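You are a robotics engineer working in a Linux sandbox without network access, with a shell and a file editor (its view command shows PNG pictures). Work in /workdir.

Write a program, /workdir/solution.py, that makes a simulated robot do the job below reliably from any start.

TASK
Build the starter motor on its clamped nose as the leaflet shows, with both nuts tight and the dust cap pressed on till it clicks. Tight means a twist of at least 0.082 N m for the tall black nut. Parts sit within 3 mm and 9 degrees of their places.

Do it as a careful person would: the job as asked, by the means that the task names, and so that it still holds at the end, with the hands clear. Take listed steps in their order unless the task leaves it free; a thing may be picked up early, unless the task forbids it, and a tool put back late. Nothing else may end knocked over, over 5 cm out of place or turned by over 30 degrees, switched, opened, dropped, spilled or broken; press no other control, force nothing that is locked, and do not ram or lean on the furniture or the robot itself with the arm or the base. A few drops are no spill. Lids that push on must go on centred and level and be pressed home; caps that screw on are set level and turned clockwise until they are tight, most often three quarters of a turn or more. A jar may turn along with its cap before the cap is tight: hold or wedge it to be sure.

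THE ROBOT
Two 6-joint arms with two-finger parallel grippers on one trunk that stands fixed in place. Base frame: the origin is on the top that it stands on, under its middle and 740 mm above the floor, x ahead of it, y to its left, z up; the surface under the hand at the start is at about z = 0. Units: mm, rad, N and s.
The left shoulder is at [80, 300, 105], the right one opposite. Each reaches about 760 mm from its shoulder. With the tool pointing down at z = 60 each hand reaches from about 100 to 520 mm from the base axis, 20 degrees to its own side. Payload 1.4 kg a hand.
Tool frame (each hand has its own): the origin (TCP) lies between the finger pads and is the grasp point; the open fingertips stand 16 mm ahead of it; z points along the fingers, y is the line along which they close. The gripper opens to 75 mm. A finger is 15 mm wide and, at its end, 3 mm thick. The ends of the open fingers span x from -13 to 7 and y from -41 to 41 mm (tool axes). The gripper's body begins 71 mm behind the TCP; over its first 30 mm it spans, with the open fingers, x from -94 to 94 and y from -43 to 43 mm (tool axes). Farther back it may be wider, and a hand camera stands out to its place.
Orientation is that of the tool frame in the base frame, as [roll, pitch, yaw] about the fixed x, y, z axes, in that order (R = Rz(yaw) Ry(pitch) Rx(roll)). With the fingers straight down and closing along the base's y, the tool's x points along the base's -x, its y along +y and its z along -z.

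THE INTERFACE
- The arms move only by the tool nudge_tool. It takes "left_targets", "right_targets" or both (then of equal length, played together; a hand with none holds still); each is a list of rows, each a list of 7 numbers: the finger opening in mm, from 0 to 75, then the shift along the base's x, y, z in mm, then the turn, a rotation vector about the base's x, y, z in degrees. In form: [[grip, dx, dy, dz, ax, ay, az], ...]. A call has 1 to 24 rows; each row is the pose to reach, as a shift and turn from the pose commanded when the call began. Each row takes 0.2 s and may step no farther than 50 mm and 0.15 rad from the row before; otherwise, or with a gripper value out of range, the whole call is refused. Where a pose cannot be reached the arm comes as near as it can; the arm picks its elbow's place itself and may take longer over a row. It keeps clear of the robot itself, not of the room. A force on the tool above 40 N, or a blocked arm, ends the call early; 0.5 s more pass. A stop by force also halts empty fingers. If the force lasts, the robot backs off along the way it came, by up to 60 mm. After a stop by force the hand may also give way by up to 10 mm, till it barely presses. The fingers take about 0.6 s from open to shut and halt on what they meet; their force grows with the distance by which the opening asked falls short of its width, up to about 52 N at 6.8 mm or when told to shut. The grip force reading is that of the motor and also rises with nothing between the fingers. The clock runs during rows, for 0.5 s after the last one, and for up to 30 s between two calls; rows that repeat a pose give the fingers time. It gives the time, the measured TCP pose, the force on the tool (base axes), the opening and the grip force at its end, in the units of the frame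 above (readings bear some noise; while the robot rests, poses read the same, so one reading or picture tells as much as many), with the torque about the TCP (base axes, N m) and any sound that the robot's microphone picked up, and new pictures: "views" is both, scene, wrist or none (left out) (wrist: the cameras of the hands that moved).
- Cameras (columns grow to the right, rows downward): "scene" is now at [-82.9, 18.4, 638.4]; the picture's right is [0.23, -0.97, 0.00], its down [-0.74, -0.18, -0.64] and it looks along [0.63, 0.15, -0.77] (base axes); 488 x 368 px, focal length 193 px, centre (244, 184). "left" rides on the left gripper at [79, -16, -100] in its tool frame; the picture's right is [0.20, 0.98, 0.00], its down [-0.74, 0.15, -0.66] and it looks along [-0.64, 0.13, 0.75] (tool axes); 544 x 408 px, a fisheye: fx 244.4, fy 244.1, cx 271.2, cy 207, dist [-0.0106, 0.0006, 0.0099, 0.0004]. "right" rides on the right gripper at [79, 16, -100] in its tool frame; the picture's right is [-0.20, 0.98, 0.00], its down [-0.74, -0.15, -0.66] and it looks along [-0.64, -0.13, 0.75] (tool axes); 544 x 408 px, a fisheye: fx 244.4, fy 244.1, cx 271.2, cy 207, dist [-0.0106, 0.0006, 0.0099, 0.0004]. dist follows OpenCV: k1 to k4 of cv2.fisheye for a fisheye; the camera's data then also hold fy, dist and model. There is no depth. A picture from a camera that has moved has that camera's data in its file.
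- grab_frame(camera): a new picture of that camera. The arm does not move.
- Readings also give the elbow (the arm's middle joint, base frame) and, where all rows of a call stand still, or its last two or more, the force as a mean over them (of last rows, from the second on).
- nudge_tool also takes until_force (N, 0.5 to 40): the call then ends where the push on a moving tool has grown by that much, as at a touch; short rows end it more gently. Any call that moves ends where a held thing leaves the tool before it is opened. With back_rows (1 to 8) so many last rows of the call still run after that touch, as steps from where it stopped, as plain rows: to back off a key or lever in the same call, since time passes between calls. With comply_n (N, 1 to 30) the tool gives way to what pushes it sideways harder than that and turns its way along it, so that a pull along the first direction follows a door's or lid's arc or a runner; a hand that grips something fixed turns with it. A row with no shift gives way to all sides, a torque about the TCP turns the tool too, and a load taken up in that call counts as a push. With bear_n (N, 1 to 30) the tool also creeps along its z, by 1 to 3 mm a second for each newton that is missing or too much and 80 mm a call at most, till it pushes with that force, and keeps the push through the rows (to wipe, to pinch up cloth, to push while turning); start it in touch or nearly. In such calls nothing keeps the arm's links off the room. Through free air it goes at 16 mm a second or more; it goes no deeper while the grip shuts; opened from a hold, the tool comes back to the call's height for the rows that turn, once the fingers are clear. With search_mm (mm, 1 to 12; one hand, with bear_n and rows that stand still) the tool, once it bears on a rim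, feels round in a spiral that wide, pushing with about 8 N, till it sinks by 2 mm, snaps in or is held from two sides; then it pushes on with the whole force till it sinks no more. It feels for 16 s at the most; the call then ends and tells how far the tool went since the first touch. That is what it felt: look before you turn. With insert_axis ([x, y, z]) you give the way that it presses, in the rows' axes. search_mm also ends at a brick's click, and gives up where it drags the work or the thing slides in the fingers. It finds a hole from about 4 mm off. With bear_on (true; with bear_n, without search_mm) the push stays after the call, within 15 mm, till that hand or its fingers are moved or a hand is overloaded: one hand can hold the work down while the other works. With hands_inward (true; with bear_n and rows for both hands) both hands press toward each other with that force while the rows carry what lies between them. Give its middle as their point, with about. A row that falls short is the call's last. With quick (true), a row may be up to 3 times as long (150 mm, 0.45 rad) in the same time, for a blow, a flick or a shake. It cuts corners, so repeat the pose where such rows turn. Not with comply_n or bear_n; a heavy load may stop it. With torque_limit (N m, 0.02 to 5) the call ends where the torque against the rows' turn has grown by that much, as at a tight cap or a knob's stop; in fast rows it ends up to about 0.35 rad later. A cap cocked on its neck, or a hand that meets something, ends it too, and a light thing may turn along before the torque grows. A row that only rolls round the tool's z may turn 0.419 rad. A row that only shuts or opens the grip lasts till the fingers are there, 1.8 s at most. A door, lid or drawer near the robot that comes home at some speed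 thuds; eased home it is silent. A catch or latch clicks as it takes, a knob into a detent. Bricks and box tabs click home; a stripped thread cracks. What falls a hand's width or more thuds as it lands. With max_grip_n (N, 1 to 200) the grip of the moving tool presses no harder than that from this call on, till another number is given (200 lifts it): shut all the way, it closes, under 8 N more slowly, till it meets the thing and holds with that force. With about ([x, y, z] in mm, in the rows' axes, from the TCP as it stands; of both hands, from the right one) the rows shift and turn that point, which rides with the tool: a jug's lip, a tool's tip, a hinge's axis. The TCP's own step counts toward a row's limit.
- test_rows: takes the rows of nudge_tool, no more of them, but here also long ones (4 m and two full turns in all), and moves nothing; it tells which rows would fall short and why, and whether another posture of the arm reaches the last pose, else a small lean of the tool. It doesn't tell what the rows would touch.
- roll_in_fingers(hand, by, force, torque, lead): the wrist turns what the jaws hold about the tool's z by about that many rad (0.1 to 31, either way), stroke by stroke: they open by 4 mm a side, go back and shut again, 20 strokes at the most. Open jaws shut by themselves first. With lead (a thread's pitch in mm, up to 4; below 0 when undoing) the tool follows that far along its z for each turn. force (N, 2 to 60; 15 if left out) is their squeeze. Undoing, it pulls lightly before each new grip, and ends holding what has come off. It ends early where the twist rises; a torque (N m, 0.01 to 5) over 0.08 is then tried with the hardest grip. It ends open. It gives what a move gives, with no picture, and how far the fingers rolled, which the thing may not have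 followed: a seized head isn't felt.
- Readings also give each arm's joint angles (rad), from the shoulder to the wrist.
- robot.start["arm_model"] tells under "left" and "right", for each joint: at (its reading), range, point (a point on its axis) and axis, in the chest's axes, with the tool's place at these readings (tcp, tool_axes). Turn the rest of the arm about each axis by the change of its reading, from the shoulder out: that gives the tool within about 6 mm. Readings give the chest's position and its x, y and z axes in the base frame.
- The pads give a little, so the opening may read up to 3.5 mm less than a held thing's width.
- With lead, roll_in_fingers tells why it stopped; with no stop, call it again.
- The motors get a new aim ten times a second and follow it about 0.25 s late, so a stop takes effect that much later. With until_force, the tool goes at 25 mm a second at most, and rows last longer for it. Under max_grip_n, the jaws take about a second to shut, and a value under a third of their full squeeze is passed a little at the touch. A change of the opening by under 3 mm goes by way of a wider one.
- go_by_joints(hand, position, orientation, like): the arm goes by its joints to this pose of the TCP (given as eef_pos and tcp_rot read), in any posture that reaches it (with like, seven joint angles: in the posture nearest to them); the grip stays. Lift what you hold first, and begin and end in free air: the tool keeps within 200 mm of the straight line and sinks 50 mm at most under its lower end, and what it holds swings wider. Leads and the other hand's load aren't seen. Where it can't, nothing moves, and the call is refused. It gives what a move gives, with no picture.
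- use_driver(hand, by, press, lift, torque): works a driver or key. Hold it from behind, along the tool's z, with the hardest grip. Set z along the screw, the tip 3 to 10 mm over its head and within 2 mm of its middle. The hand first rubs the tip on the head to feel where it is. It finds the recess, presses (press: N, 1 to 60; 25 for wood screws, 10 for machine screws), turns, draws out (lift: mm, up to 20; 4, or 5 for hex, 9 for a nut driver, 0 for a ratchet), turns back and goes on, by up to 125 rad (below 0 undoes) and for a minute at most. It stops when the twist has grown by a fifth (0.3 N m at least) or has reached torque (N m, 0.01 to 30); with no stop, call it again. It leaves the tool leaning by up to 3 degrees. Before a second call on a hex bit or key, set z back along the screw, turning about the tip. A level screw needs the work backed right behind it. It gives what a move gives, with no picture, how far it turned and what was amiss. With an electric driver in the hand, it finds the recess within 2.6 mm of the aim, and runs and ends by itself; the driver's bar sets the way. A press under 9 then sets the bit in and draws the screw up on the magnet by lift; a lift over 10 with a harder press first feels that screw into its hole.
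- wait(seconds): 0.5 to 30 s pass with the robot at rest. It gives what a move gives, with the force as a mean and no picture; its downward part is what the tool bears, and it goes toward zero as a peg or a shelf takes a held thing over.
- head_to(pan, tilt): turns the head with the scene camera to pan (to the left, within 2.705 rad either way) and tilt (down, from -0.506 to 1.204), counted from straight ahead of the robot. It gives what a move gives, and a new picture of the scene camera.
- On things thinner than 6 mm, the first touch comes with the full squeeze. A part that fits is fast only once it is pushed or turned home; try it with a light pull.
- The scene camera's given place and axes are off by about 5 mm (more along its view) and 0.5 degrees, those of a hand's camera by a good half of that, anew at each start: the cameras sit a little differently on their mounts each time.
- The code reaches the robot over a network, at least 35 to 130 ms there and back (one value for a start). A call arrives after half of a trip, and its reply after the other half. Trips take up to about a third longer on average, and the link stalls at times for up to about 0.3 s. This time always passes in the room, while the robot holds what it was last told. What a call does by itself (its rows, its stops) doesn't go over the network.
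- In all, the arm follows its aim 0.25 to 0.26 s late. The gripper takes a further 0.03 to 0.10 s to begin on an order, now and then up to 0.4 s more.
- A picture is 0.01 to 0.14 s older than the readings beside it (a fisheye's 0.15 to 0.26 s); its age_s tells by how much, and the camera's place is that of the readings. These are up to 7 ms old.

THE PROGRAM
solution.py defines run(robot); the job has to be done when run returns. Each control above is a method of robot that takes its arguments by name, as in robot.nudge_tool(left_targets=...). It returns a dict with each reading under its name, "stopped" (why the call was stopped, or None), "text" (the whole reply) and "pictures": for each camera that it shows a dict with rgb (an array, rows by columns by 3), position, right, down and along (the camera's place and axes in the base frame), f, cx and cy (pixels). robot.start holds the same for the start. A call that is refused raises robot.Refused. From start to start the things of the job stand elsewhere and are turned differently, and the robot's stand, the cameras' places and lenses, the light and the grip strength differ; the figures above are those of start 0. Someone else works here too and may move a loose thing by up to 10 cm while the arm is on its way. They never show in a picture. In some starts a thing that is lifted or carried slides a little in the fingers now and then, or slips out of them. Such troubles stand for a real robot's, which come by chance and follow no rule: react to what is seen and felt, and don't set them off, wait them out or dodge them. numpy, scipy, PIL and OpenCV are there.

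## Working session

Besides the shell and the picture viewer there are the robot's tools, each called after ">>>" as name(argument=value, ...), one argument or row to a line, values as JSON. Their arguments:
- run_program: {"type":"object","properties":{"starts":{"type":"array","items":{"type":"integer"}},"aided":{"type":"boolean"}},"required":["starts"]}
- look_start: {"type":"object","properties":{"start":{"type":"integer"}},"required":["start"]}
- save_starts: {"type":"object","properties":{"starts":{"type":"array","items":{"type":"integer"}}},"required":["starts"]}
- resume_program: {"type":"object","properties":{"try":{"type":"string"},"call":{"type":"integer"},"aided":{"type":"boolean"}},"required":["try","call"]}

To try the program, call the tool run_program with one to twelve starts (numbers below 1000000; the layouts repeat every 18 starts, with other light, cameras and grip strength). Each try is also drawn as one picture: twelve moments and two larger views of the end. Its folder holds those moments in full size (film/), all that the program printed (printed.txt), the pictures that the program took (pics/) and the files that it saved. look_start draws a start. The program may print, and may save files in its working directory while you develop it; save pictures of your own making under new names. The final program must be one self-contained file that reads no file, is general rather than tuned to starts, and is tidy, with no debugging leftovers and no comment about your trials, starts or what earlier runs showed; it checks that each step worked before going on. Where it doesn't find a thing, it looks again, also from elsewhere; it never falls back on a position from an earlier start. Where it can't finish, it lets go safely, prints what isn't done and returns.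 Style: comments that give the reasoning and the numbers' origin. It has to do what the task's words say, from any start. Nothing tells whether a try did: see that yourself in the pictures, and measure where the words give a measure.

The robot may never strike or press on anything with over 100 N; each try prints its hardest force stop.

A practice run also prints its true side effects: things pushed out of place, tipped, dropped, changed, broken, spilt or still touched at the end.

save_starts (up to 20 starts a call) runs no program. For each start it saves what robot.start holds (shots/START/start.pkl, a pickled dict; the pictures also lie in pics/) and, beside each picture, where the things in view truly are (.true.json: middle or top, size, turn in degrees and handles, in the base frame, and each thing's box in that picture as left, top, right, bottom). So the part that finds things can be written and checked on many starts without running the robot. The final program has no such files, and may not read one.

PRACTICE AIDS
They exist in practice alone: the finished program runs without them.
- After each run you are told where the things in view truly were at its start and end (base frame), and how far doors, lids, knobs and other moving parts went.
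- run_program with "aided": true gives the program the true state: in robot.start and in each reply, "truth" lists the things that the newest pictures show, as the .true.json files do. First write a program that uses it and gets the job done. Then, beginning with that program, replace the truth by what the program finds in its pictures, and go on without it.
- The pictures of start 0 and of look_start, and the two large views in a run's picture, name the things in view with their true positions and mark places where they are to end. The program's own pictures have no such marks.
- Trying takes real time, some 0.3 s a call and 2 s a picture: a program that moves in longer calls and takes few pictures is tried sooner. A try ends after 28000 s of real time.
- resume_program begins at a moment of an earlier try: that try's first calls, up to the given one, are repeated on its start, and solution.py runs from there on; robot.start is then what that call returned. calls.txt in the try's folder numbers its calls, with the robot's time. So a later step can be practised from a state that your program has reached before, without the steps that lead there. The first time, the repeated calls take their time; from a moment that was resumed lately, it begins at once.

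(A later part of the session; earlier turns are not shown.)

```bash
cd /workdir/dev; cat src/g_arm.py src/h_plan.py
```

```text
# ---------------------------------------------------------------------------------------------
# Moving an arm
# ---------------------------------------------------------------------------------------------
PARK = np.array([0.3, -0.75, 1.75, 1.3, 0, 0])      # the left arm, folded back over its own side
JOINT_RESERVE = 0.05    # the commands lie up to 0.02 rad from the readings and must stay in range


class Trouble(Exception):
    """A step went wrong; another try may work."""


class Arm:
    """One arm: its readings turned into the map's frame, its moves and its camera."""

    def __init__(self, robot, side):
        self.robot, self.side, self.reply = robot, side, robot.start
        self.model = ArmModel(side, inverse(self.read_pose) @ camera_pose(robot.start["pictures"][side]))
        self.mirror = np.ones(6) if side == "left" else np.array([-1, 1, 1, 1, -1, -1])
        self.aim = self.read_pose       # what it would read at rest if nothing were in its way
        self.grip = 75.0                # the opening last asked for
        self.held = None                # the thing in the fingers, in tool axes
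        self.correction = np.eye(4)     # what the last picture of the motor added to the model
        self.tint = None

    def reading(self, name):
        return self.reply[f"{self.side}_{name}"]

    @property
    def gap(self):
        return self.reading("finger_gap")

    @property
    def read_pose(self):
        roll, pitch, yaw = self.reading("tcp_rot")
        return shift(*self.reading("eef_pos")) @ turn(Z, yaw) @ turn(Y, pitch) @ turn(X, roll)

    @property
    def joints(self):
        return self.model.true_joints(solve_joints(self.model.nominal_base, self.read_pose))

    @property
    def pose(self):
        return self.correction @ chain(self.model.base(), self.joints)[6]

    @property
    def load(self):
        """The held thing in the map's frame."""
        return Thing(self.held.kind, self.pose @ self.held.pose)

    def solve(self, pose):
        return solve_joints(self.model.base(), pose)

    def look(self):
        view = View(self.robot.grab_frame(camera=self.side)["pictures"][self.side], self.model, self.gap)
        view.pose = self.correction @ view.pose
        if self.tint is not None:
            view.find_bench(self.tint)
        return view

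    def send(self, aims, **options):
        """Runs a row to each of the poses, which are given as read; tells why they were stopped."""
        for first in range(0, len(aims), 24):
            some = np.array(aims[first:first + 24])
            rows = np.insert(difference(some, self.aim) / np.repeat([1, DEG], 3), 0, self.grip, 1)
            self.reply = self.robot.nudge_tool(**{f"{self.side}_targets": rows.tolist()}, **options)
            short = "out of reach" in self.reply["text"]
            self.aim = self.read_pose if self.reply["stopped"] or short or "bear_n" in options else some[-1]
            if short:
                raise Trouble(f"the {self.side} arm fell short")
            if self.reply["stopped"]:
                return self.reply["stopped"]
        return None

    def as_read(self, joints):
        if np.isnan(joints).any():
            raise Trouble(f"a place is beyond the {self.side} arm")
        return chain(self.model.nominal_base, self.model.read_joints(joints))[6]

    def line(self, poses, speed, turn_rate=0.4):
        """Rows that lead straight from pose to pose, at so many mm and rad a second."""
        aims = [self.aim]
        for pose in poses:
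            way = difference(self.as_read(self.solve(inverse(self.correction) @ pose)), aims[-1])
            count = 1 + int(max(length(way[:3]) / speed, length(way[3:]) / turn_rate) / 0.2)
            aims += [moved(aims[-1], way * (i + 1) / count) for i in range(count)]
        return aims[1:]

    def glide(self, aims, share):
        """A move through free air. Friction and the load leave the hand a millimetre or two off;
        the share of that which would come again the next time is allowed for."""
        stopped = self.send(aims + aims[-1:] * 2)
        if stopped:
            raise Trouble(f"the {self.side} arm was stopped: {stopped}")
        miss = difference(self.read_pose, self.aim)
        if miss[Z] < 2.5:       # else it may be resting on something
            self.aim = moved(self.aim, share * miss)

    def slide(self, pose):
        self.glide(self.line([pose], 60), 0.5)

    def reach(self, pose):
        for _ in range(5):
            self.slide(pose)
            if (abs(difference(pose, self.pose)[:3]) < (1.2, 1.2, 0.8)).all():
                break

    def push(self, pose, **options):
        """A slow move that may meet something. The arm gives way at 2.3 N a millimetre."""
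        aims = self.line([pose], 25)
        return self.send(aims + aims[-1:] * 2, **options)

    def set_grip(self, opening, **options):
        self.grip = float(np.clip(opening, 0, 75))
        self.send([self.aim] * 2, **options)

    def clearance(self, joints, points, gap, held=None):
        """How near the hand, what it holds and the forearm come to the points, at each posture.
        All but the fingers count as 5 mm larger, and keep off the bench too."""
        solids = hand_solids(gap, self.model.nominal_mount)
        body = np.vstack([solid.corners for solid in solids[2:]])
        result = []
        for frames in chain(self.model.base(), joints):
            tool = frames[6]
            near = points[length(points - apply(tool, [0, 0, -110])) < 260]
            local = apply(inverse(tool), near)
            distances = [solid.distance(local) - 5 * (i > 1) for i, solid in enumerate(solids)]
            distances.append(apply(tool, body)[:, Z] - 5)
            if held:
                distances.append(held.distance(local))
            for end, start in frames[[[2, 3], [3, 4]], :3, 3]:      # links, some 45 mm in radius
                along = ((near - start) @ (end - start) / length(end - start) ** 2).clip(0, 1)
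                distances.append(length(near - start - np.outer(along, end - start)) - 50)
            result.append(np.concatenate(distances).min())
        return np.array(result)

    def raised(self, joints, height):
        """The posture with the tool at least that high. Where the wrist's range ends, it leans."""
        pose = chain(self.model.base(), joints)[6]
        lifted = self.solve(shift(z=max(0, height - pose[Z, 3])) @ pose)
        if np.isnan(lifted).any():
            return joints - (0, max(0, height - pose[Z, 3]) / 500, 0, 0, 0, 0)
        return lifted.clip(JOINT_MIN + JOINT_RESERVE, JOINT_MAX - JOINT_RESERVE)

    def path(self, corners):
        """Postures from corner to corner, each within a row's reach of the one before."""
        path = []
        for start, end in zip(corners, corners[1:]):
            tools = chain(self.model.base(), np.linspace(start, end, 21))[:, 6]
            steps = difference(tools[1:], tools[:-1])
            rows = 20 * max(length(steps[:, :3]).max() / 36, length(steps[:, 3:]).max() / 0.13)
            path += list(np.linspace(start, end, 1 + int(np.ceil(rows - 1e-3)))[1:])
        return np.array(path or corners[-1:])

    def travel(self, goal, points):
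        """Goes to a posture by the lowest way that keeps well clear of the points."""
        self.correction = np.eye(4)
        start = self.joints
        ends = chain(self.model.base(), np.array([start, goal]))[:, 6, :3, 3]
        best = (-np.inf,)
        for drawn_in, height in itertools.product((False, True), (0, 90, 140, 190, 230, 280)):
            corners = [start, self.raised(start, height), self.raised(goal, height), goal]
            if drawn_in:
                corners[2:2] = [np.r_[joints[0], (joints[1:4] + PARK[1:4]) / 2, joints[4:]]
                                for joints in corners[1:3]]
            path = self.path(corners)
            probes = np.vstack([path, (path + np.vstack([start, path[:-1]])) / 2])
            tools = chain(self.model.base(), probes)[:, 6]
            bulk = np.vstack([[0, 0, 16], *([self.held.skin] if self.held else [])])
            room = np.minimum(self.clearance(probes, points, max(self.grip, self.gap), self.held),
                              (tools[:, Z, :3] @ bulk.T).min(1) + tools[:, Z, 3])
            # The arm cuts corners by up to 15 mm at speed, but begins and ends exactly.
            spare = (room - np.minimum(20, length(tools[:, None, :3, 3] - ends).min(1) / 4)).min()
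            if spare > best[0]:
                best = spare, path
            if spare > 0:
                break
        self.glide([self.as_read(joints) for joints in best[1]], 0.7)


# ---------------------------------------------------------------------------------------------
# The leaflet's steps, and how to hold each part
# ---------------------------------------------------------------------------------------------
HOVER = 30      # from this high over its grasp the hand looks at a part
APPROACH = 12   # from this high over the first thing that a part can meet it looks at the motor


class Step:
    """One part and its place.

    seat:   its pose on the nose
    rim:    how high over the seat it is when it has to slip onto or into something
    width:  its width between the fingers, and tip: how high up it their ends come
    leans:  the hand's leans that suit it, in degrees, the best first
    let_go: how high over the seat it is let go, where the hand can't follow it down
    above:  how high over the seat it has to pass something else on its way to the rim
    slant:  how far outward it keeps for each millimetre that it has yet to sink to the rim"""

    def __init__(self, kind, seat, rim, width, tip, leans=(25, 32, 18, 40, 10), let_go=0.0, above=0, slant=0.0):
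        self.kind, self.seat, self.rim, self.width, self.tip = kind, seat, rim, width, tip
        self.leans, self.let_go, self.slant = leans, let_go, slant
        self.arrival = max(rim, above) + APPROACH
        self.opening = min(75, width + 12)
        self.releasing = width + 4

    def grasp(self, lean, heading):
        """The tool's pose on the part, whose axis passes amid what the pads cover of it."""
        behind = min(3.6, (self.kind.prisms[0].top - self.tip) / 2 / np.tan(lean)) if self.tip < 0 else 3.6
        return turn(Z, heading) @ shift(-behind, 0, self.tip) @ hand_pose(0, lean) @ shift(-6, 0, -16)

    def grasps(self, leans):
        """Each grasp with what speaks against it. The fingers keep off the ears of a flange."""
        headings = (0, 15, -15, 28, -28) if self.kind.radius > STUD else (0,)
        return [(0.15 * rank + abs(heading) / 100, self.grasp(lean * DEG, heading * DEG))
                for rank, lean in enumerate(leans) for heading in headings]


# The heights follow from the parts' sizes: the studs end at 144, the armature's shaft at 140,
# its commutator at 119 and its core at 92. A brush slides down the commutator into its holder.
STEPS = [
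    Step(LARGE_BEARING, shift(z=48), rim=5, width=26, tip=4.5, leans=(40, 46, 33)),
    Step(GASKET, shift(z=50), rim=94, width=56.2, tip=-2.5, let_go=27),
    Step(ARMATURE, shift(z=33), rim=25, width=19.8, tip=73.5),
    Step(CAN, shift(z=52), rim=39.7, width=54, tip=36, above=88),
    Step(PLATE, shift(z=102), rim=42, width=57.2, tip=-0.5),
    *(Step(BRUSH, turn(Z, angle) @ shift(15.9, 0, 105), rim=6, width=7.8, tip=9,
           leans=(18, 25, 10, 32, 3), slant=0.8) for angle in BRUSH_ANGLES),
    Step(RED_WASHER, shift(z=120), rim=20, width=17.8, tip=-2.5, let_go=7),
    Step(COVER, shift(z=105), rim=20, width=57, tip=7),
    Step(SMALL_BEARING, shift(z=128), rim=12, width=22, tip=3.5),
    *(Step(WASHER, shift(x, 0, 128), rim=16, width=16.7, tip=-2.5, let_go=7) for x in (STUD, -STUD)),
    *(Step(NUT, shift(x, 0, 130), rim=14, width=12, tip=3) for x in (STUD, -STUD)),
    Step(CAP, shift(z=128), rim=9, width=32.8, tip=4),
]


def equals(kind, pose):
    """All the poses in which the part looks as it does in this one."""
    count = kind.symmetry or 24
    return pose @ turn(Z, np.arange(count) * 2 * np.pi / count)


def on_bench(tools):
    """The tool poses, raised where the fingertips would be in the bench."""
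    lowest = tools[:, Z, 3] + 16 * tools[:, Z, Z] - 6 * abs(tools[:, Z, X])
    return shift(z=np.maximum(0, -0.5 - lowest)) @ tools


def easiest(arm, tools, rise, points, gap):
    """Which of the tool poses the arm can best come down to from so much higher, and its cost."""
    low, high = arm.solve(tools), arm.solve(shift(z=rise) @ tools)
    margin = np.minimum(joint_margin(low), joint_margin(high)) - JOINT_RESERVE
    costs = 0.02 / (margin + 0.01) + 0.2 * low[:, 4] ** 2 + 0.1 * low[:, 5] ** 2
    costs[(margin < 0) | (abs(tools[:, Z, Y]) > 0.1)] = np.inf      # the fingers close level
    best = np.inf, None
    for i in np.argsort(costs):
        if costs[i] >= best[0]:
            break
        room = arm.clearance(np.array([low[i], high[i]]), points, gap).min()
        cost = costs[i] + 4 / (min(room, 10) + 1) - 4 / 11
        if room > 0 and cost < best[0]:
            best = cost, tools[i]
    return best


class Plan:
    """The best way for one of the arms to bring a thing to a seat; its cost is infinite if none."""

    def __init__(self, arms, step, thing, seat, points):
        self.cost = np.inf
        # A part that has fallen over is taken with the hand leaning back, and so turned upright.
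        leans = step.leans if tilt_of(thing.pose) < 0.8 else (50, 57, 44)
        for arm, (cost, grasp) in itertools.product(arms, step.grasps(leans)):
            if cost < self.cost:
                picking, pick = easiest(arm, on_bench(equals(step.kind, thing.pose) @ grasp),
                                        HOVER, points, step.opening)
                cost += picking
            if cost < self.cost:
                placing, place = easiest(arm, on_bench(equals(step.kind, seat @ shift(z=step.let_go)) @ grasp),
                                         step.arrival - step.let_go, points, step.releasing)
                cost += placing
            if cost < self.cost:
                self.cost, self.arm, self.pick, self.place = cost, arm, pick, place
```

```bash
cd /workdir/dev; cat src/i_fit.py src/k_job.py; cat wrap.py build.py l.py m.py
```

```text
# ---------------------------------------------------------------------------------------------
# Putting a held part in its place
# ---------------------------------------------------------------------------------------------
PECK = 4    # a try goes from so far over a rim to so far under it; a miss presses with 9 N


def check_grip(arm, step):
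    if arm.gap < step.width - 4.5:      # the pads give by up to 3.5 mm
        arm.held = None
        raise Trouble(f"the {step.kind.name} isn't in the fingers")


def sight_load(arm, views, fresh=False):
    """Measures how the part sits in the fingers.

    It stands still in the views while the background changes. They tell little of its distance,
    which at first follows from the height at which it was taken. It may then slide between the
    pads or swing about them; that is believed only if its outline clearly fits better so."""
    for view in views:
        view.pose = views[-1].pose
    kind, tool = arm.held.kind, views[-1].tool
    pose, pads, axes = tool @ arm.held.pose, apply(tool, [0, 0, 13]), turn(Z, yaw_of(tool))

    def refined(start, doubt):      # the doubt is ahead, across and up, then about those
        freedom = np.kron(np.eye(2), axes[:3, :3]) * doubt * (1, 1, 1, 1, 1, bool(kind.symmetry))
        end = fit([Thing(kind, start)], views, pads, freedom) @ start
        return score([Thing(kind, end)], views, ()), end

    if fresh:
        shifts = disc(4, 0.4)
        kept = refined(best_pose(kind, [pose], views, shifts, (), 0.005 * length(shifts)),
                       (1.5, 1.5, 0.5, 0.01, 0.02, 0.05))
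    else:
        kept = refined(pose, (0.1, 0.2, 0.1, 0.003, 0.015, 0.005))
    swings = np.linspace(-0.3, 0.3, 1 + 2 * int(kind.size / 2))
    shifts = apply(axes @ turn(X, np.pi / 2), disc(6, 0.5))
    slid = refined(best_pose(kind, about(pads, axes @ turn(Y, swings) @ axes.T) @ pose, views, shifts, (),
                             0.01 * length(shifts) + 0.3 * abs(swings)[:, None]),
                   (0.7, 0.5, 0.7, 0.01, 0.03, 0.02))
    arm.held.pose = inverse(tool) @ (slid if slid[0] > kept[0] + 0.02 + 1 / kind.size else kept)[1]


def sight_motor(arm, motor, focus):
    """Takes a view and corrects its place, and the arm's, by where the motor shows in it."""
    view = arm.look()
    loads = [Thing(arm.held.kind, view.tool @ arm.held.pose)] if arm.held else []
    shifts = disc(4, 0.5)
    start = shifts[scan(motor, [view], shifts, loads).argmax()]
    move = fit(motor, [view], focus, np.diag([1.5, 1.5, 1, 0.003, 0.003, 0.006]), loads, start)
    view.pose = inverse(move) @ view.pose
    arm.correction = view.tool @ inverse(arm.pose) @ arm.correction
    return view


class Fitting:
    """The held part's way from over the motor into its seat."""

    def __init__(self, arm, step, motor):
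        self.arm, self.step, self.motor = arm, step, motor
        self.seat = motor[0].pose @ step.seat

    @property
    def offset(self):
        return inverse(self.seat) @ self.arm.load.pose

    @property
    def height(self):
        return self.offset[Z, 3]

    def over(self, height):
        """The hand's pose that has the part square over its seat."""
        yaw = yaw_of(self.offset)
        if self.step.kind.symmetry:
            period = 2 * np.pi / self.step.kind.symmetry
            yaw = period * round(yaw / period)
        outward = self.step.slant * max(0, height - self.step.rim - PECK)
        return self.seat @ shift(outward, 0, height) @ turn(Z, yaw) @ inverse(self.arm.held.pose)

    def onward(self, height):
        """The same once the motor guides the part: only the fingers are kept on the axis."""
        grip = np.array([0, 0, self.step.tip + 4])
        return shift(*apply(self.seat, grip + (0, 0, height)) - apply(self.arm.load.pose, grip)) @ self.arm.pose

    def sight(self):
        check_grip(self.arm, self.step)
        return sight_motor(self.arm, self.motor, self.arm.load.pose[:3, 3])

    def line_up(self):
        rim = self.step.rim
        if abs(self.height - rim - APPROACH) > 4:
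            if self.height < rim + 2:
                self.arm.slide(shift(z=PECK) @ self.arm.pose)
            self.arm.slide(self.over(rim + APPROACH))
        upper = self.sight()
        self.arm.slide(self.over(rim + PECK))
        sight_load(self.arm, [upper, self.sight()])
        for _ in range(2):
            if length(self.offset[:2, 3]) > 1 or abs(self.height - rim - PECK) > 2.5:
                self.arm.slide(self.over(rim + PECK))
                self.sight()

    def trust(self, view, known, doubt):
        """Moves the part along the camera's line of sight toward what is known of its place: that
        it lies off by so much ahead or upward."""
        ray = unit(self.arm.load.middle - view.eye)
        slope = ray @ unit(known)
        depth = -length(known) * slope / (slope ** 2 + (doubt * self.step.kind.size / 15) ** 2)
        self.arm.held.pose = inverse(self.arm.pose) @ shift(*ray * np.clip(depth, -3, 3)) @ self.arm.load.pose

    def peck(self):
        """Tells whether the part got past the rim."""
        rim = self.step.rim
        self.arm.push(self.over(rim - PECK))
        view = self.sight()
        if self.height > rim - PECK / 2:
            self.trust(view, np.array([0, 0, self.height - rim]), 0.4)
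            return False
        self.trust(view, (self.arm.load.pose - self.seat)[:3, 3] * (1, 1, 0), 0.7)
        return True

    def sink(self, attempt):
        """Slides it down. Where it caught before, it is eased and tried toward another side."""
        goal = self.step.let_go or -3
        aside = shift(*apply(turn(Z, 2.4 * attempt), [1.5 * (attempt > 0), 0, 0]))
        if attempt:
            self.arm.push(aside @ self.onward(self.height + 2))
        if self.height > goal + 9:
            self.arm.push(aside @ self.onward(max(goal, 1)), until_force=9)
        self.arm.push(aside @ self.onward(max(goal, self.height - 4.5)))
        self.sight()

    def insert(self):
        step = self.step
        for _ in range(8):
            self.line_up()
            if self.peck():
                for attempt in range(8):
                    self.sink(attempt)
                    if self.height < step.let_go + 1.8:
                        return
                    if attempt and self.height > step.rim - 2.5:
                        break
        raise Trouble(f"the {step.kind.name} won't go in")

    def release(self):
        self.arm.set_grip(self.step.releasing)
        self.arm.held = None
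        self.motor.append(Thing(self.step.kind, self.seat))
        self.arm.slide(shift(z=15) @ self.arm.pose)
        sight_motor(self.arm, self.motor, self.seat[:3, 3])


# ---------------------------------------------------------------------------------------------
# The job
# ---------------------------------------------------------------------------------------------
# Postures of the left arm whose pictures cover its side of the bench twice over, with every
# joint varied so that its error shows. The hand stays above the studs and short of the leaflets.
SURVEY = np.array([
    [0.1, -0.2, 1.65, 1.35, 0.1, -0.1], [0.85, -0.3, 1.95, 1.4, 0.7, -0.7], [0.85, 0, 1.7, 1.35, 0.5, -1.85],
    [0.5, 0.05, 1.75, 1.3, 0.7, -1.7], [0.25, -0.05, 1.6, 1.4, 0.05, -1.6], [-0.4, -0.15, 1.7, 1.3, 0.15, -1.7],
    [-0.65, -0.15, 1.6, 1.35, -0.05, -1.7], [-0.95, -0.35, 1.95, 1.15, 0.25, -1.6],
    [-0.8, -0.5, 2.15, 0.65, 0.75, -1.0], [-0.95, 0.2, 1.3, 1.4, -0.1, 1.65], [-0.85, -0.3, 2.05, 1.4, -0.65, 1.7],
    [-0.25, -0.05, 1.45, 1.35, -0.05, 1.4], [-0.1, -0.2, 1.95, 1.4, -0.6, 1.4]])


class Job:
    def __init__(self, robot):
        self.robot = robot
        self.arms = [Arm(robot, side) for side in ("left", "right")]
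        self.motor = []     # the nose and what is on it
        self.loose = []     # the parts on the bench
        self.racks = []
        self.clutter = np.zeros((0, 3))

    def obstacles(self, but=None):
        return np.vstack([self.clutter, *(thing.skin for thing in self.motor + self.loose + self.racks
                                          if thing is not but)])

    def park(self, arm):
        if abs(arm.joints - PARK * arm.mirror).max() > 0.1:
            arm.travel(PARK * arm.mirror, self.obstacles())

    def go(self, arm, joints):
        """Only one arm is out at a time."""
        for other in self.arms:
            if other is not arm:
                self.park(other)
        arm.travel(joints, self.obstacles())

    def survey(self):
        views = [View(self.robot.start["pictures"][arm.side], arm.model, arm.gap) for arm in self.arms]
        for arm in self.arms:
            for joints in SURVEY * arm.mirror:
                self.go(arm, joints)
                views.append(arm.look())
            own = [view for view in views if view.model is arm.model]
            arm.tint = bench_tint(own)
            for view in own:
                view.find_bench(arm.tint)
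        calibrate(views, [(3, 60, 5), (3, 24, 3), (1.5, 9, 1), (1.5, 4, 0.6)])
        self.motor = find(NOSE, 1, views, [])
        self.racks = find(HOLDER, 1, views, self.motor)
        kinds = [step.kind for step in STEPS]
        for kind in sorted(set(kinds), key=lambda kind: -kind.size):
            self.loose += find(kind, kinds.count(kind), views, self.motor + self.racks + self.loose,
                               self.motor[0].middle, 560)
        self.racks += [Thing(thing.kind.rack[0], thing.pose @ shift(z=-thing.kind.rack[1]))
                       for thing in self.loose if thing.kind.rack and thing.pose[Z, 3] > 10]
        self.clutter = clutter(views, self.motor + self.racks + self.loose)

    def neighbours(self, thing):
        return [other for other in self.motor + self.loose + self.racks
                if other is not thing and length(other.middle - thing.middle) < 3 * other.kind.size + 20]

    def pick(self, step, thing, plan):
        arm = plan.arm
        grasp = inverse(thing.pose) @ plan.pick
        arm.grip = step.opening
        self.go(arm, arm.solve(shift(z=HOVER) @ plan.pick))
        if settle(thing, [arm.look()], 5, self.neighbours(thing)) < FOUND:
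            raise Trouble(f"the {thing.kind.name} isn't where it was")
        goal = thing.pose @ grasp
        arm.slide(shift(z=10) @ goal)
        arm.reach(goal)
        arm.set_grip(step.width - 10)
        arm.held = Thing(thing.kind, inverse(arm.pose) @ thing.pose)
        self.loose.remove(thing)
        arm.slide(shift(z=HOVER) @ goal)
        check_grip(arm, step)
        # The jaws have centred it.
        arm.held.pose = shift(y=-arm.held.middle[Y]) @ arm.held.pose
        sight_load(arm, [arm.look()], fresh=True)

    def do(self, step):
        seat = self.motor[0].pose @ step.seat
        plan, thing = min(((Plan(self.arms, step, thing, seat, self.obstacles(thing)), thing)
                           for thing in self.loose if thing.kind is step.kind), key=lambda pair: pair[0].cost)
        self.pick(step, thing, plan)
        self.go(plan.arm, plan.arm.solve(shift(z=step.arrival - step.let_go) @ plan.place))
        fitting = Fitting(plan.arm, step, self.motor)
        fitting.insert()
        fitting.release()


def run(robot):
    job = Job(robot)
    job.survey()
    for step in STEPS:
        job.do(step)
# ---- dev wrapper: logging, overlays, state pickles ----
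import pickle,time,os,io,traceback,sys
np.set_printoptions(suppress=True,linewidth=200,precision=1,floatmode='fixed')
KINDS={v.name:v for v in list(globals().values()) if isinstance(v,Kind)}
class Proxy:
    def __init__(s,r): s.r=r; s.start=r.start; s.Refused=r.Refused; s.n=0; s.t=0; s.truth=None
    def __getattr__(s,k):
        f=getattr(s.r,k)
        def g(**kw):
            s.n+=1; o=f(**kw); s.t=o.get('t',s.t); s.truth=o.get('truth',s.truth); return o
        return g
def log(*a): print(f'[{R.n} {R.t:.0f}]',*a,file=LOGF,flush=True)
class Pk(pickle.Pickler):
    def persistent_id(s,o):
        if o is R: return 'robot'
        if isinstance(o,Kind): return 'K'+o.name
        if isinstance(o,Step) and o in STEPS: return 'S%d'%STEPS.index(o)
        if isinstance(o,type) and globals().get(o.__name__) is o and o.__module__==__name__: return 'C'+o.__name__
class Un(pickle.Unpickler):
    def persistent_load(s,i): return R if i=='robot' else KINDS[i[1:]] if i[0]=='K' else STEPS[int(i[1:])] if i[0]=='S' else globals()[i[1:]]
def save(name,o):
    with open(name,'wb') as f: Pk(f).dump(o)
def crop(v,tgt,half,px=300,things=(),others=(),gamma=.7,text='',second=()):
    d=np.asarray(tgt,float)-v.eye; D=length(d); z=d/D; x=unit(np.cross(z,[0,0,1.])); y=np.cross(z,x)
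    a=(np.arange(px)-(px-1)/2)*2*half/px
    o=sample(v.rgb,v.project(np.asarray(tgt)+a[None,:,None]*x+a[:,None,None]*y),cv2.INTER_CUBIC)
    o=np.ascontiguousarray((255*(o[...,::-1]/255.)**gamma).astype(np.uint8))
    for A,B,c in((things,[*others,*second],(0,255,0)),(second,[*others,*things],(255,0,255))):
      if A:
        Q=visible_edges(v,A,B)[0]-v.eye
        for q in np.stack([Q@x,Q@y],-1)/(Q@z)[...,None]*D*px/2/half+(px-1)/2: cv2.circle(o,tuple((q*8).astype(int).tolist()),5,c,-1,cv2.LINE_8,3)
    cv2.putText(o,text,(2,12),0,.42,(0,255,255),1)
    return o
def after(cls,name,fn,before=None):
    f=getattr(cls,name,None)
    if f is None: return
    def g(*a,**k):
        b=before(*a,**k) if before else None
        r=f(*a,**k)
        try: fn(r,b,*a,**k)
        except Exception: log(traceback.format_exc())
        return r
    setattr(cls,name,g)
def v6(T): d=difference(T,np.eye(4)); d[3:]/=DEG; return d
CUR={}
def off(job,arm):
    st=CUR.get('step')
    if not arm.held or st is None: return ''
    seat=job.seat(st) if hasattr(job,'seat') else job.motor[0].pose@st.seat
    L=arm.load.pose; H=turn(Z,yaw_of(arm.pose)+np.pi)[:3,:3]; p=2*np.pi/(st.kind.symmetry or 1e9); d=(L[:3,3]-seat[:3,3])@H
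    if length(d[:2])>30: return ''
    return str(d)+(' rot%s'%r if abs(r:=np.r_[(L[:3,2]@H)[:2],(yaw_of(inverse(seat)@L)+p/2)%p-p/2]/DEG).max()>1 else '')
def snap(job,arm,view,tgt,half):
    L=[Thing(arm.held.kind,view.tool@arm.held.pose)] if arm.held else []
    cv2.imwrite(f'dbg/{R.n:04d}.png',crop(view,tgt,half,300,L,(),text=f'{R.n}',second=job.motor if length(tgt[:2]-job.motor[0].middle[:2])<80 else ()))
    save(f'dbg/{R.n:04d}.pkl',dict(rgb=view.rgb,side=arm.side,pose=view.pose,read=view.read,lens=view.lens,gap=view.gap,model=arm.model,tint=arm.tint,held=arm.held,motor=job.motor,step=CUR.get('step')))
def hooks():
    def snd(r,b,arm,steps,**k):
        if CUR.get('step') is None: return
        extra=[f'{x}:{arm.reply[x]}' for x in arm.reply if x not in ('t','text','pictures','stopped','truth') and not x.startswith(('left_','right_','chest','head')) and 'allow a turn' not in x]
        e=difference(steps[-1],b); log(' ',arm.side[0],len(steps),'d',e[:3],'%.0f'%(length(e[3:])/DEG),k or '','g%.1f'%arm.gap,'Fz%.0f'%arm.reading('wrist_force')[2],'TOUCH'+r[14:17] if r and 'changed by' in r else r or '',*extra)
    after(Arm,'send',snd,lambda arm,*a,**k:arm.aim)
    class G: pass
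    def gafter(name,fn,before=None):
        setattr(G,name,globals()[name]); after(G,name,fn,before); globals()[name]=getattr(G,name)
    def sl(r,b,arm,views,*a,**k):
        view=views[-1]; L=Thing(arm.held.kind,view.tool@arm.held.pose); H=turn(Z,yaw_of(arm.pose)+np.pi)[:3,:3]; d=difference(L.pose,view.tool@b)
        if length(d[:3])>.4 or length(d[3:])>.015 or k: log('     load',d[:3]@H,d[3:]@H/DEG,'s%.0f'%(100*score([L],views,())),off(JOB,arm))
        snap(JOB,arm,view,L.middle,L.kind.size+12)
    gafter('sight_load',sl,lambda arm,*a,**k:arm.held.pose.copy())
    def sm(view,b,arm,motor,focus,*a,**k):
        d=difference(view.tool,b); L=[Thing(arm.held.kind,view.tool@arm.held.pose)] if arm.held else []
        log('    ',sys._getframe(3).f_code.co_name,'m%.1f/%.0f'%(length(d[:3]),100*score(motor,[view],L)),off(JOB,arm))
        snap(JOB,arm,view,*((L[0].middle,L[0].kind.size+12) if L else (np.array(focus),40)))
    gafter('sight_motor',sm,lambda arm,*a,**k:arm.pose)
    lk=settle
    def lk2(thing,views,*a,**k):
        p=thing.pose.copy(); s=lk(thing,views,*a,**k)
        if len(views)==1 and CUR.get('step'):
            d=difference(thing.pose,p); log('   like',thing.kind.name,thing.middle,d[:3],'%.0f score %.2f'%(d[5]/DEG,s)); cv2.imwrite(f'dbg/{R.n:04d}.png',crop(views[0],thing.middle,thing.kind.size+12,300,[thing],text=f'{R.n}'))
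        return s
    globals()['settle']=lk2
    def start_step(job,step,*a):
        i=STEPS.index(step); CUR['step']=step; save(f'state{i}.pkl',(R.n,job)); log('STEP',i,step.kind.name,'cpu %.0f'%time.process_time())
        if i>=OPT.get('stop',99): raise SystemExit
    after(Job,'do',lambda *a:None,start_step)
run_final=run
def run(robot):
    global R,LOGF,JOB
    R=Proxy(robot); LOGF=open('log.txt','w'); os.makedirs('dbg',exist_ok=True); hooks()
    init=Job.__init__
    def init2(s,r):
        global JOB
        JOB=s; init(s,r)
    Job.__init__=init2
    try:
        if 'resume' in OPT:
            folder,i=OPT['resume']; R.n,JOB=Un(open(f'/workdir/runs/{folder}/state{i}.pkl','rb')).load()
            for a in JOB.arms: a.aim=getattr(a,'aim',a.read_pose)
            if 'exp' in OPT: exec(open('/workdir/dev/'+OPT['exp']).read(),globals())
            else:
                for step in STEPS[i:]: JOB.do(step)
        else: run_final(R)
    except SystemExit: pass
    except Exception: log(traceback.format_exc(-2)); print(traceback.format_exc()[-150:])
    log('END cpu %.0f'%time.process_time())
"""usage: build.py [final | devfile.py [KEY=VALUE ...]]"""
import sys,glob,os
D=os.path.dirname(os.path.abspath(__file__))
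def source(): return ''.join(open(f).read() for f in sorted(glob.glob(D+'/src/*.py'))).rstrip()+'\n'
if __name__=='__main__':
    s=source(); open(D+'/S.py','w').write(s)
    if len(sys.argv)>1:
        if sys.argv[1]!='final':
            s+='\n\nOPT=dict(%s)\n'%','.join(sys.argv[2:])+open(D+'/'+sys.argv[1]).read()
        open(D+'/../solution.py','w').write(s)
"""l.py run [from] [to] [-a]: compact log"""
import sys,glob,re
A=[a for a in sys.argv[1:] if a!='-a']; d=glob.glob(f'/workdir/runs/{A[0]}*')[0]; lo=int(A[1]) if len(A)>1 else 0; hi=int(A[2]) if len(A)>2 else 1e9; n=0
for l in open(d+'/log.txt'):
    m=re.match(r'\[(\d+) (\d+)\]',l)
    if m: n=int(m[1]); l=(m[1] if 'STEP' not in l else m[0])+l[m.end():]
    l=re.sub(r' +',' ',l).replace('[ ','[').rstrip().replace(' yaw 0.0','').replace(' yaw -0.0',''); l=re.sub(r'(?<![\d])(-?)0\.(\d)',r'\1.\2',l)
    if '-a' not in sys.argv and re.match(r'\d+ [lr] \d+ d .* g[\d.]+ Fz-?\d$',l) and '{' not in l: continue
    if lo<=n<=hi: print(l[:260])
"""m.py run n1 n2 ... : montage of dbg crops (or a-b range)"""
import sys,cv2,glob,os,numpy as np
d=glob.glob(f'/workdir/runs/{sys.argv[1]}*')[0]; fs=sorted(glob.glob(d+'/dbg/*.png')); sel=[]
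for a in sys.argv[2:]:
    lo,hi=(a.split('-')*2)[:2] if '-' not in a else a.split('-'); sel+=[f for f in fs if int(lo)<=int(os.path.basename(f)[:4])<=int(hi)]
ims=[cv2.imread(f) for f in sel][:12]; n=min(4,len(ims)); ims+=[0*ims[0]]*(-len(ims)%n)
cv2.imwrite('/workdir/tmp/a.png',np.vstack([np.hstack(ims[i:i+n]) for i in range(0,len(ims),n)]))
```

```bash
cd /workdir; ls; ls tmp | head -80; ls runs; cat dev/ed.py dev/dv.py dev/t.py dev/t_find.py dev/surv.py; python dev/l.py 017
```

```text
dev
pics
runs
shots
solution.py
start0
tmp
C0.pkl
C11.pkl
C3.pkl
C7.pkl
G0.pkl
G1.pkl
G10.pkl
G11.pkl
G2.pkl
G3.pkl
G4.pkl
G5.pkl
G6.pkl
G7.pkl
G8.pkl
G9.pkl
K0.pkl
K1.pkl
K10.pkl
K11.pkl
K2.pkl
K3.pkl
K4.pkl
K5.pkl
K6.pkl
K7.pkl
K8.pkl
K9.pkl
S0.pkl
S1.pkl
S10.pkl
S11.pkl
S2.pkl
S3.pkl
S4.pkl
S5.pkl
S6.pkl
S7.pkl
S8.pkl
S9.pkl
W0.pkl
W11.pkl
W3.pkl
W7.pkl
a.png
b.png
m0.png
m1.png
m10.png
m11.png
m2.png
m3.png
m4.png
m5.png
m6.png
m7.png
m8.png
m9.png
o1
o2
off.pkl
002_start4
003_start11
003_start3
004_start0
004_start11
004_start3
004_start7
005_start7
006_start0
006_start1
006_start10
006_start11
006_start2
006_start3
006_start4
006_start5
006_start6
006_start7
006_start8
006_start9
007_start0
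008_start0
009_start0
010_start0
011_start0
012_start0
013_start0
014_start0
015_start0
016_start0
017_start0
import glob
def sub(old,new,count=1):
    hits=[f for f in glob.glob('/workdir/dev/src/*.py')+['/workdir/dev/wrap.py'] if glob.glob(f) and old in open(f).read()]
    assert len(hits)==1,(hits,old); s=open(hits[0]).read(); assert count==0 or s.count(old)==count,(s.count(old),old)
    open(hits[0],'w').write(s.replace(old,new))
def between(a,b,new):
    hits=[f for f in glob.glob('/workdir/dev/src/*.py') if a in open(f).read()]; assert len(hits)==1,(hits,a); s=open(hits[0]).read(); assert s.count(a)==1,a
    i=s.index(a); j=s.index(b,i+len(a)) if b else len(s); open(hits[0],'w').write(s[:i]+new+s[j:])
from surv import *
KINDS=[v for v in vars(S).values() if isinstance(v,Kind)]; BY={k.name:k for k in KINDS}
def grid(ims,n):
    h=max(i.shape[0] for i in ims); w=max(i.shape[1] for i in ims)
    ims=[cv2.copyMakeBorder(i,0,h-i.shape[0],0,w-i.shape[1],0) for i in ims]
    ims=ims+[np.zeros_like(ims[0])]*(-len(ims)%n)
    return np.vstack([np.hstack(ims[i:i+n]) for i in range(0,len(ims),n)])
def crop(v,tgt,half,px=300,things=(),others=(),gamma=.7,text='',second=()):
    d=np.asarray(tgt,float)-v.eye; D=length(d); z=d/D; x=unit(np.cross(z,[0,0,1.])); y=np.cross(z,x)
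    a=(np.arange(px)-(px-1)/2)*2*half/px
    o=sample(v.rgb,v.project(np.asarray(tgt)+a[None,:,None]*x+a[:,None,None]*y),cv2.INTER_CUBIC)
    o=np.ascontiguousarray((255*(o[...,::-1]/255.)**gamma).astype(np.uint8))
    for A,B,c in((things,[*others,*second],(0,255,0)),(second,[*others,*things],(255,0,255))):
      if A:
        Q=visible_edges(v,A,B)[0]-v.eye
        for q in np.stack([Q@x,Q@y],-1)/(Q@z)[...,None]*D*px/2/half+(px-1)/2: cv2.circle(o,tuple((q*8).astype(int).tolist()),5,c,-1,cv2.LINE_8,3)
    cv2.putText(o,text,(2,12),0,.42,(0,255,255),1)
    return o
def truth_thing(t):
    k=BY[t['name']]
    if t['tilt']>45: return None
    return Thing(k,shift(*t['centre'][:2],t['foot_top_z'][0])@turn(Z,t['yaw']*DEG))
import glob
class Un(pickle.Unpickler):
    def persistent_load(s,i): return None if i=='robot' else BY[i[1:]] if i[0]=='K' else STEPS[int(i[1:])] if i[0]=='S' else getattr(S,i[1:])
def dbg(run,n):
    d=glob.glob(f'/workdir/runs/{run}*')[0]; o=Un(open(f'{d}/dbg/{n:04d}.pkl','rb')).load(); v=View.__new__(View)
    for k in('pose','read','lens','gap','model'): setattr(v,k,o[k])
    v.rgb=o['rgb'] if 'rgb' in o else cv2.imread(sorted(glob.glob(f'{d}/pics/*t.png'))[sorted(glob.glob(d+'/dbg/*.png')).index(f'{d}/dbg/{n:04d}.png')])[...,::-1].copy(); v.hand=hand_solids(v.gap,v.model.nominal_mount)[:4]; v.clear=v.clear_pixels(6).astype(np.uint8); v.edges=edge_field(v.rgb); v.find_bench(o['tint'])
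    return v,(Thing(o['held'].kind,v.tool@o['held'].pose) if o['held'] else None),o['motor']
from dv import *
ORDER=[(HOLDER,1),(CAN,1),(ARMATURE,1),(GASKET,1),(PLATE,1),(COVER,1),(CAP,1),(RED_WASHER,1),(SMALL_BEARING,1),(BRUSH,4),(NUT,2),(LARGE_BEARING,1),(WASHER,2)]
import os
class R: pass
for s in map(int,sys.argv[1:]):
    M,V,tr=pickle.load(open(f'../tmp/S{s}.pkl','rb'))
    if not os.path.exists(f'../tmp/K{s}.pkl'):
        known=find(NOSE,1,V,[])
        for k,n in ORDER: known+=find(k,n,V,known,known[0].middle,560)
        known+=[Thing(t.kind.rack[0],t.pose@shift(z=-t.kind.rack[1])) for t in known if t.kind.rack]
        pickle.dump(([(t.kind.name,t.pose) for t in known],clutter(V,known)),open(f'../tmp/K{s}.pkl','wb'))
    K,P=pickle.load(open(f'../tmp/K{s}.pkl','rb')); K=[Thing(BY[n],p) for n,p in K]
    r=R(); r.start=pickle.load(open(f'../runs/006_start{s}/log.pkl','rb'))[0]; arms=[Arm(r,x) for x in M]
    for a in arms: a.model=M[a.side]
    o=[]; t0=time.time()
    for st in STEPS:
        seat=K[0].pose@st.seat; c=[t for t in K if t.kind is st.kind and t.pose[2,3]<25]
        pl=[(Plan(arms,st,t,seat,np.vstack([P]+[u.skin for u in K if u is not t])),t) for t in c]
        if pl:
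            p,t=min(pl,key=lambda x:x[0].cost); K.remove(t)
            o.append(st.kind.name.split()[-1][:3]+(':%s%.1f/%.0f'%(p.arm.side[0],p.cost,180-tilt_of(p.place)/DEG) if p.cost<99 else ':XX%s'%t.middle[:2].round()))
        K.append(Thing(st.kind,seat))
    print(s,len(P),round(time.time()-t0),*o)
from dv import *
ORDER=[(HOLDER,1),(CAN,1),(ARMATURE,1),(GASKET,1),(PLATE,1),(COVER,1),(CAP,1),(RED_WASHER,1),(SMALL_BEARING,1),(BRUSH,4),(NUT,2),(LARGE_BEARING,1),(WASHER,2)]
LK=S.likeness; rec=[]
def lk(t,*a,**k):
    s=LK(t,*a,**k); rec.append((s,t)); return s
S.likeness=lk
for s in map(int,sys.argv[1:]):
    M,V,tr=pickle.load(open(f'../tmp/S{s}.pkl','rb')); A,T=pickle.load(open(f'../tmp/G{s}.pkl','rb')); t0=time.time(); rec.clear()
    known=find(NOSE,1,V,[])
    for k,n in ORDER: known+=find(k,n,V,known,known[0].middle,560)
    T=[(t['name'],apply(A,t['centre'])) for t in tr]+[('nose',T[-1][1][:3,3])]
    true=lambda t:any(n==t.kind.name and length((c-t.middle)[:2])<4 for n,c in T)
    t1=time.time(); P=clutter(V,known)
    print(s,len(known),round(t1-t0),round(time.time()-t1),len(P),*[k.name.split()[0][:3]+'%d/%d'%(100*min([c for c,t in rec if t.kind is k and t in known],default=0),100*max([c for c,t in rec if t.kind is k and not true(t)],default=0)) for k in [NOSE]+[k for k,_ in ORDER]],[(t.kind.name,t.middle.round(),tilt_of(t.pose).round(1)) for t in known if not true(t) or tilt_of(t.pose)>.1])
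    im=np.zeros((432,720,3),np.uint8)
    for Q,c in ((P,(1,1,1)),(np.vstack([t.skin for t in known]),(0,1,0))):
        for p in Q[np.argsort(Q[:,2])]: cv2.circle(im,tuple(((MAP_HIGH-p[:2])/2).astype(int)[::-1].tolist()),1,(np.array(c)*min(255,50+2*p[2])).tolist(),-1)
    cv2.imwrite(f'../tmp/m{s}.png',im)
import build; open('S.py','w').write(build.source())
from S import *
import S, pickle, time, sys
np.set_printoptions(suppress=True,linewidth=200,precision=2)
def read_pose(r,side):
    T=shift(*r[side+'_eef_pos']); T[:3,:3]=Rotation.from_euler('xyz',r[side+'_tcp_rot']).as_matrix(); return T
def load(s,run='006'):
    L=pickle.load(open(f'../runs/{run}_start{s}/log.pkl','rb')); st=L[0]
    M={x:ArmModel(x,inverse(read_pose(st,x))@camera_pose(st['pictures'][x])) for x in('left','right')}
    V=[View(st['pictures'][x],M[x],75) for x in M]+[View(r['pictures'][r['side']],M[r['side']],75) for r in L[1:-1]]
    tr={(t['name'],*t['centre']):t for r in L for t in r.get('truth',[])}
    for m in M.values():
        m.tint=bench_tint([v for v in V if v.model is m])
    for v in V: v.find_bench(v.model.tint)
    return M,V,list(tr.values())
def stats(V,cell=1.5,search=4):
    pairs,rays=match_textures(V,cell,search); poses=np.array([v.pose for v in V])[pairs]
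    s=np.einsum("nkij,nkj->nki", poses[..., :3, :3], rays); s*=-poses[...,2,3:]/s[...,2:]; g=poses[...,:2,3]+s[...,:2]; e=length(g[:,0]-g[:,1])
    return len(e),np.median(e).round(2),(e<1).mean().round(2),np.bincount(pairs[e<1].ravel(),minlength=len(V))
if __name__=='__main__':
    for s in map(int,sys.argv[1:]):
        t=time.time(); M,V,tr=load(s); t1=time.time()
        calibrate(V,[(3,60,5),(3,24,3),(1.5,9,1),(1.5,4,.6)]); t2=time.time()
        print(s,round(t1-t,1),round(t2-t1,1),*stats(V))
        for m in M.values(): print('   ',m.errors[:6]*1000,m.errors[6:9],m.errors[9:11]*1000,m.errors[12:15],m.errors[15:18]*1000,length(m.doubt)[12:15])
        pickle.dump((M,V,tr),open(f'../tmp/S{s}.pkl','wb'))
[187 0] STEP 5 carbon brush cpu 1
190 like carbon brush [211.8 100.3 7.4] [-1.5 -.2 .0] -1 score .60
196 load [4.1 .2 .1] [-.0 .2 .5] s61
198 line_up m2.7/41 [.7 1.2 19.6]
200 line_up m1.9/43 [-2.3 -1.5 9.3]
202 line_up m.7/42 [-1.3 -.6 9.9]
204 line_up m.2/40 [-.9 .1 10.3]
206 peck m.5/43 [-.6 .5 2.9]
208 sink m.5/42 [.5 .4 .6]
211 do m.9/37
[211 284] STEP 6 carbon brush cpu 3
214 like carbon brush [524.4 -213.8 7.4] [-.2 1.3 .0] -4 score .62
220 load [.9 .4 .0] [-.1 .2 -1.4] s62
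222 line_up m2.7/38 [-1.2 -2.3 18.4] rot[.9 .5 -1.6]
224 line_up m1.1/40 [-.5 .3 9.7]
226 peck m.6/45 [-.1 .4 3.1]
228 sink m.4/43 [.2 .3 -.2]
231 do m.6/36
[231 313] STEP 7 carbon brush cpu 5
231 Traceback (most recent call last):
 File "solution.py", line 1432, in do
 self.pick(step, thing, plan)
 ~~~~~~~~~^^^^^^^^^^^^^^^^^^^
 File "solution.py", line 1410, in pick
 arm = plan.arm
 ^^^^^^^^
AttributeError: 'Plan' object has no attribute 'arm'

231 END cpu 5
```

```bash
cd /workdir; ls pics shots shots/* start0/pics | head -60
```

```text
pics:

shots:
0
1
10
11
12
13
14
15
16
17
2
3
4
5
6
7
8
9

shots/0:
pics
start.pkl

shots/1:
pics
start.pkl

shots/10:
pics
start.pkl

shots/11:
pics
start.pkl

shots/12:
pics
start.pkl

shots/13:
pics
start.pkl

shots/14:
pics
start.pkl

shots/15:
pics
start.pkl

shots/16:
pics
start.pkl

shots/17:
pics
```

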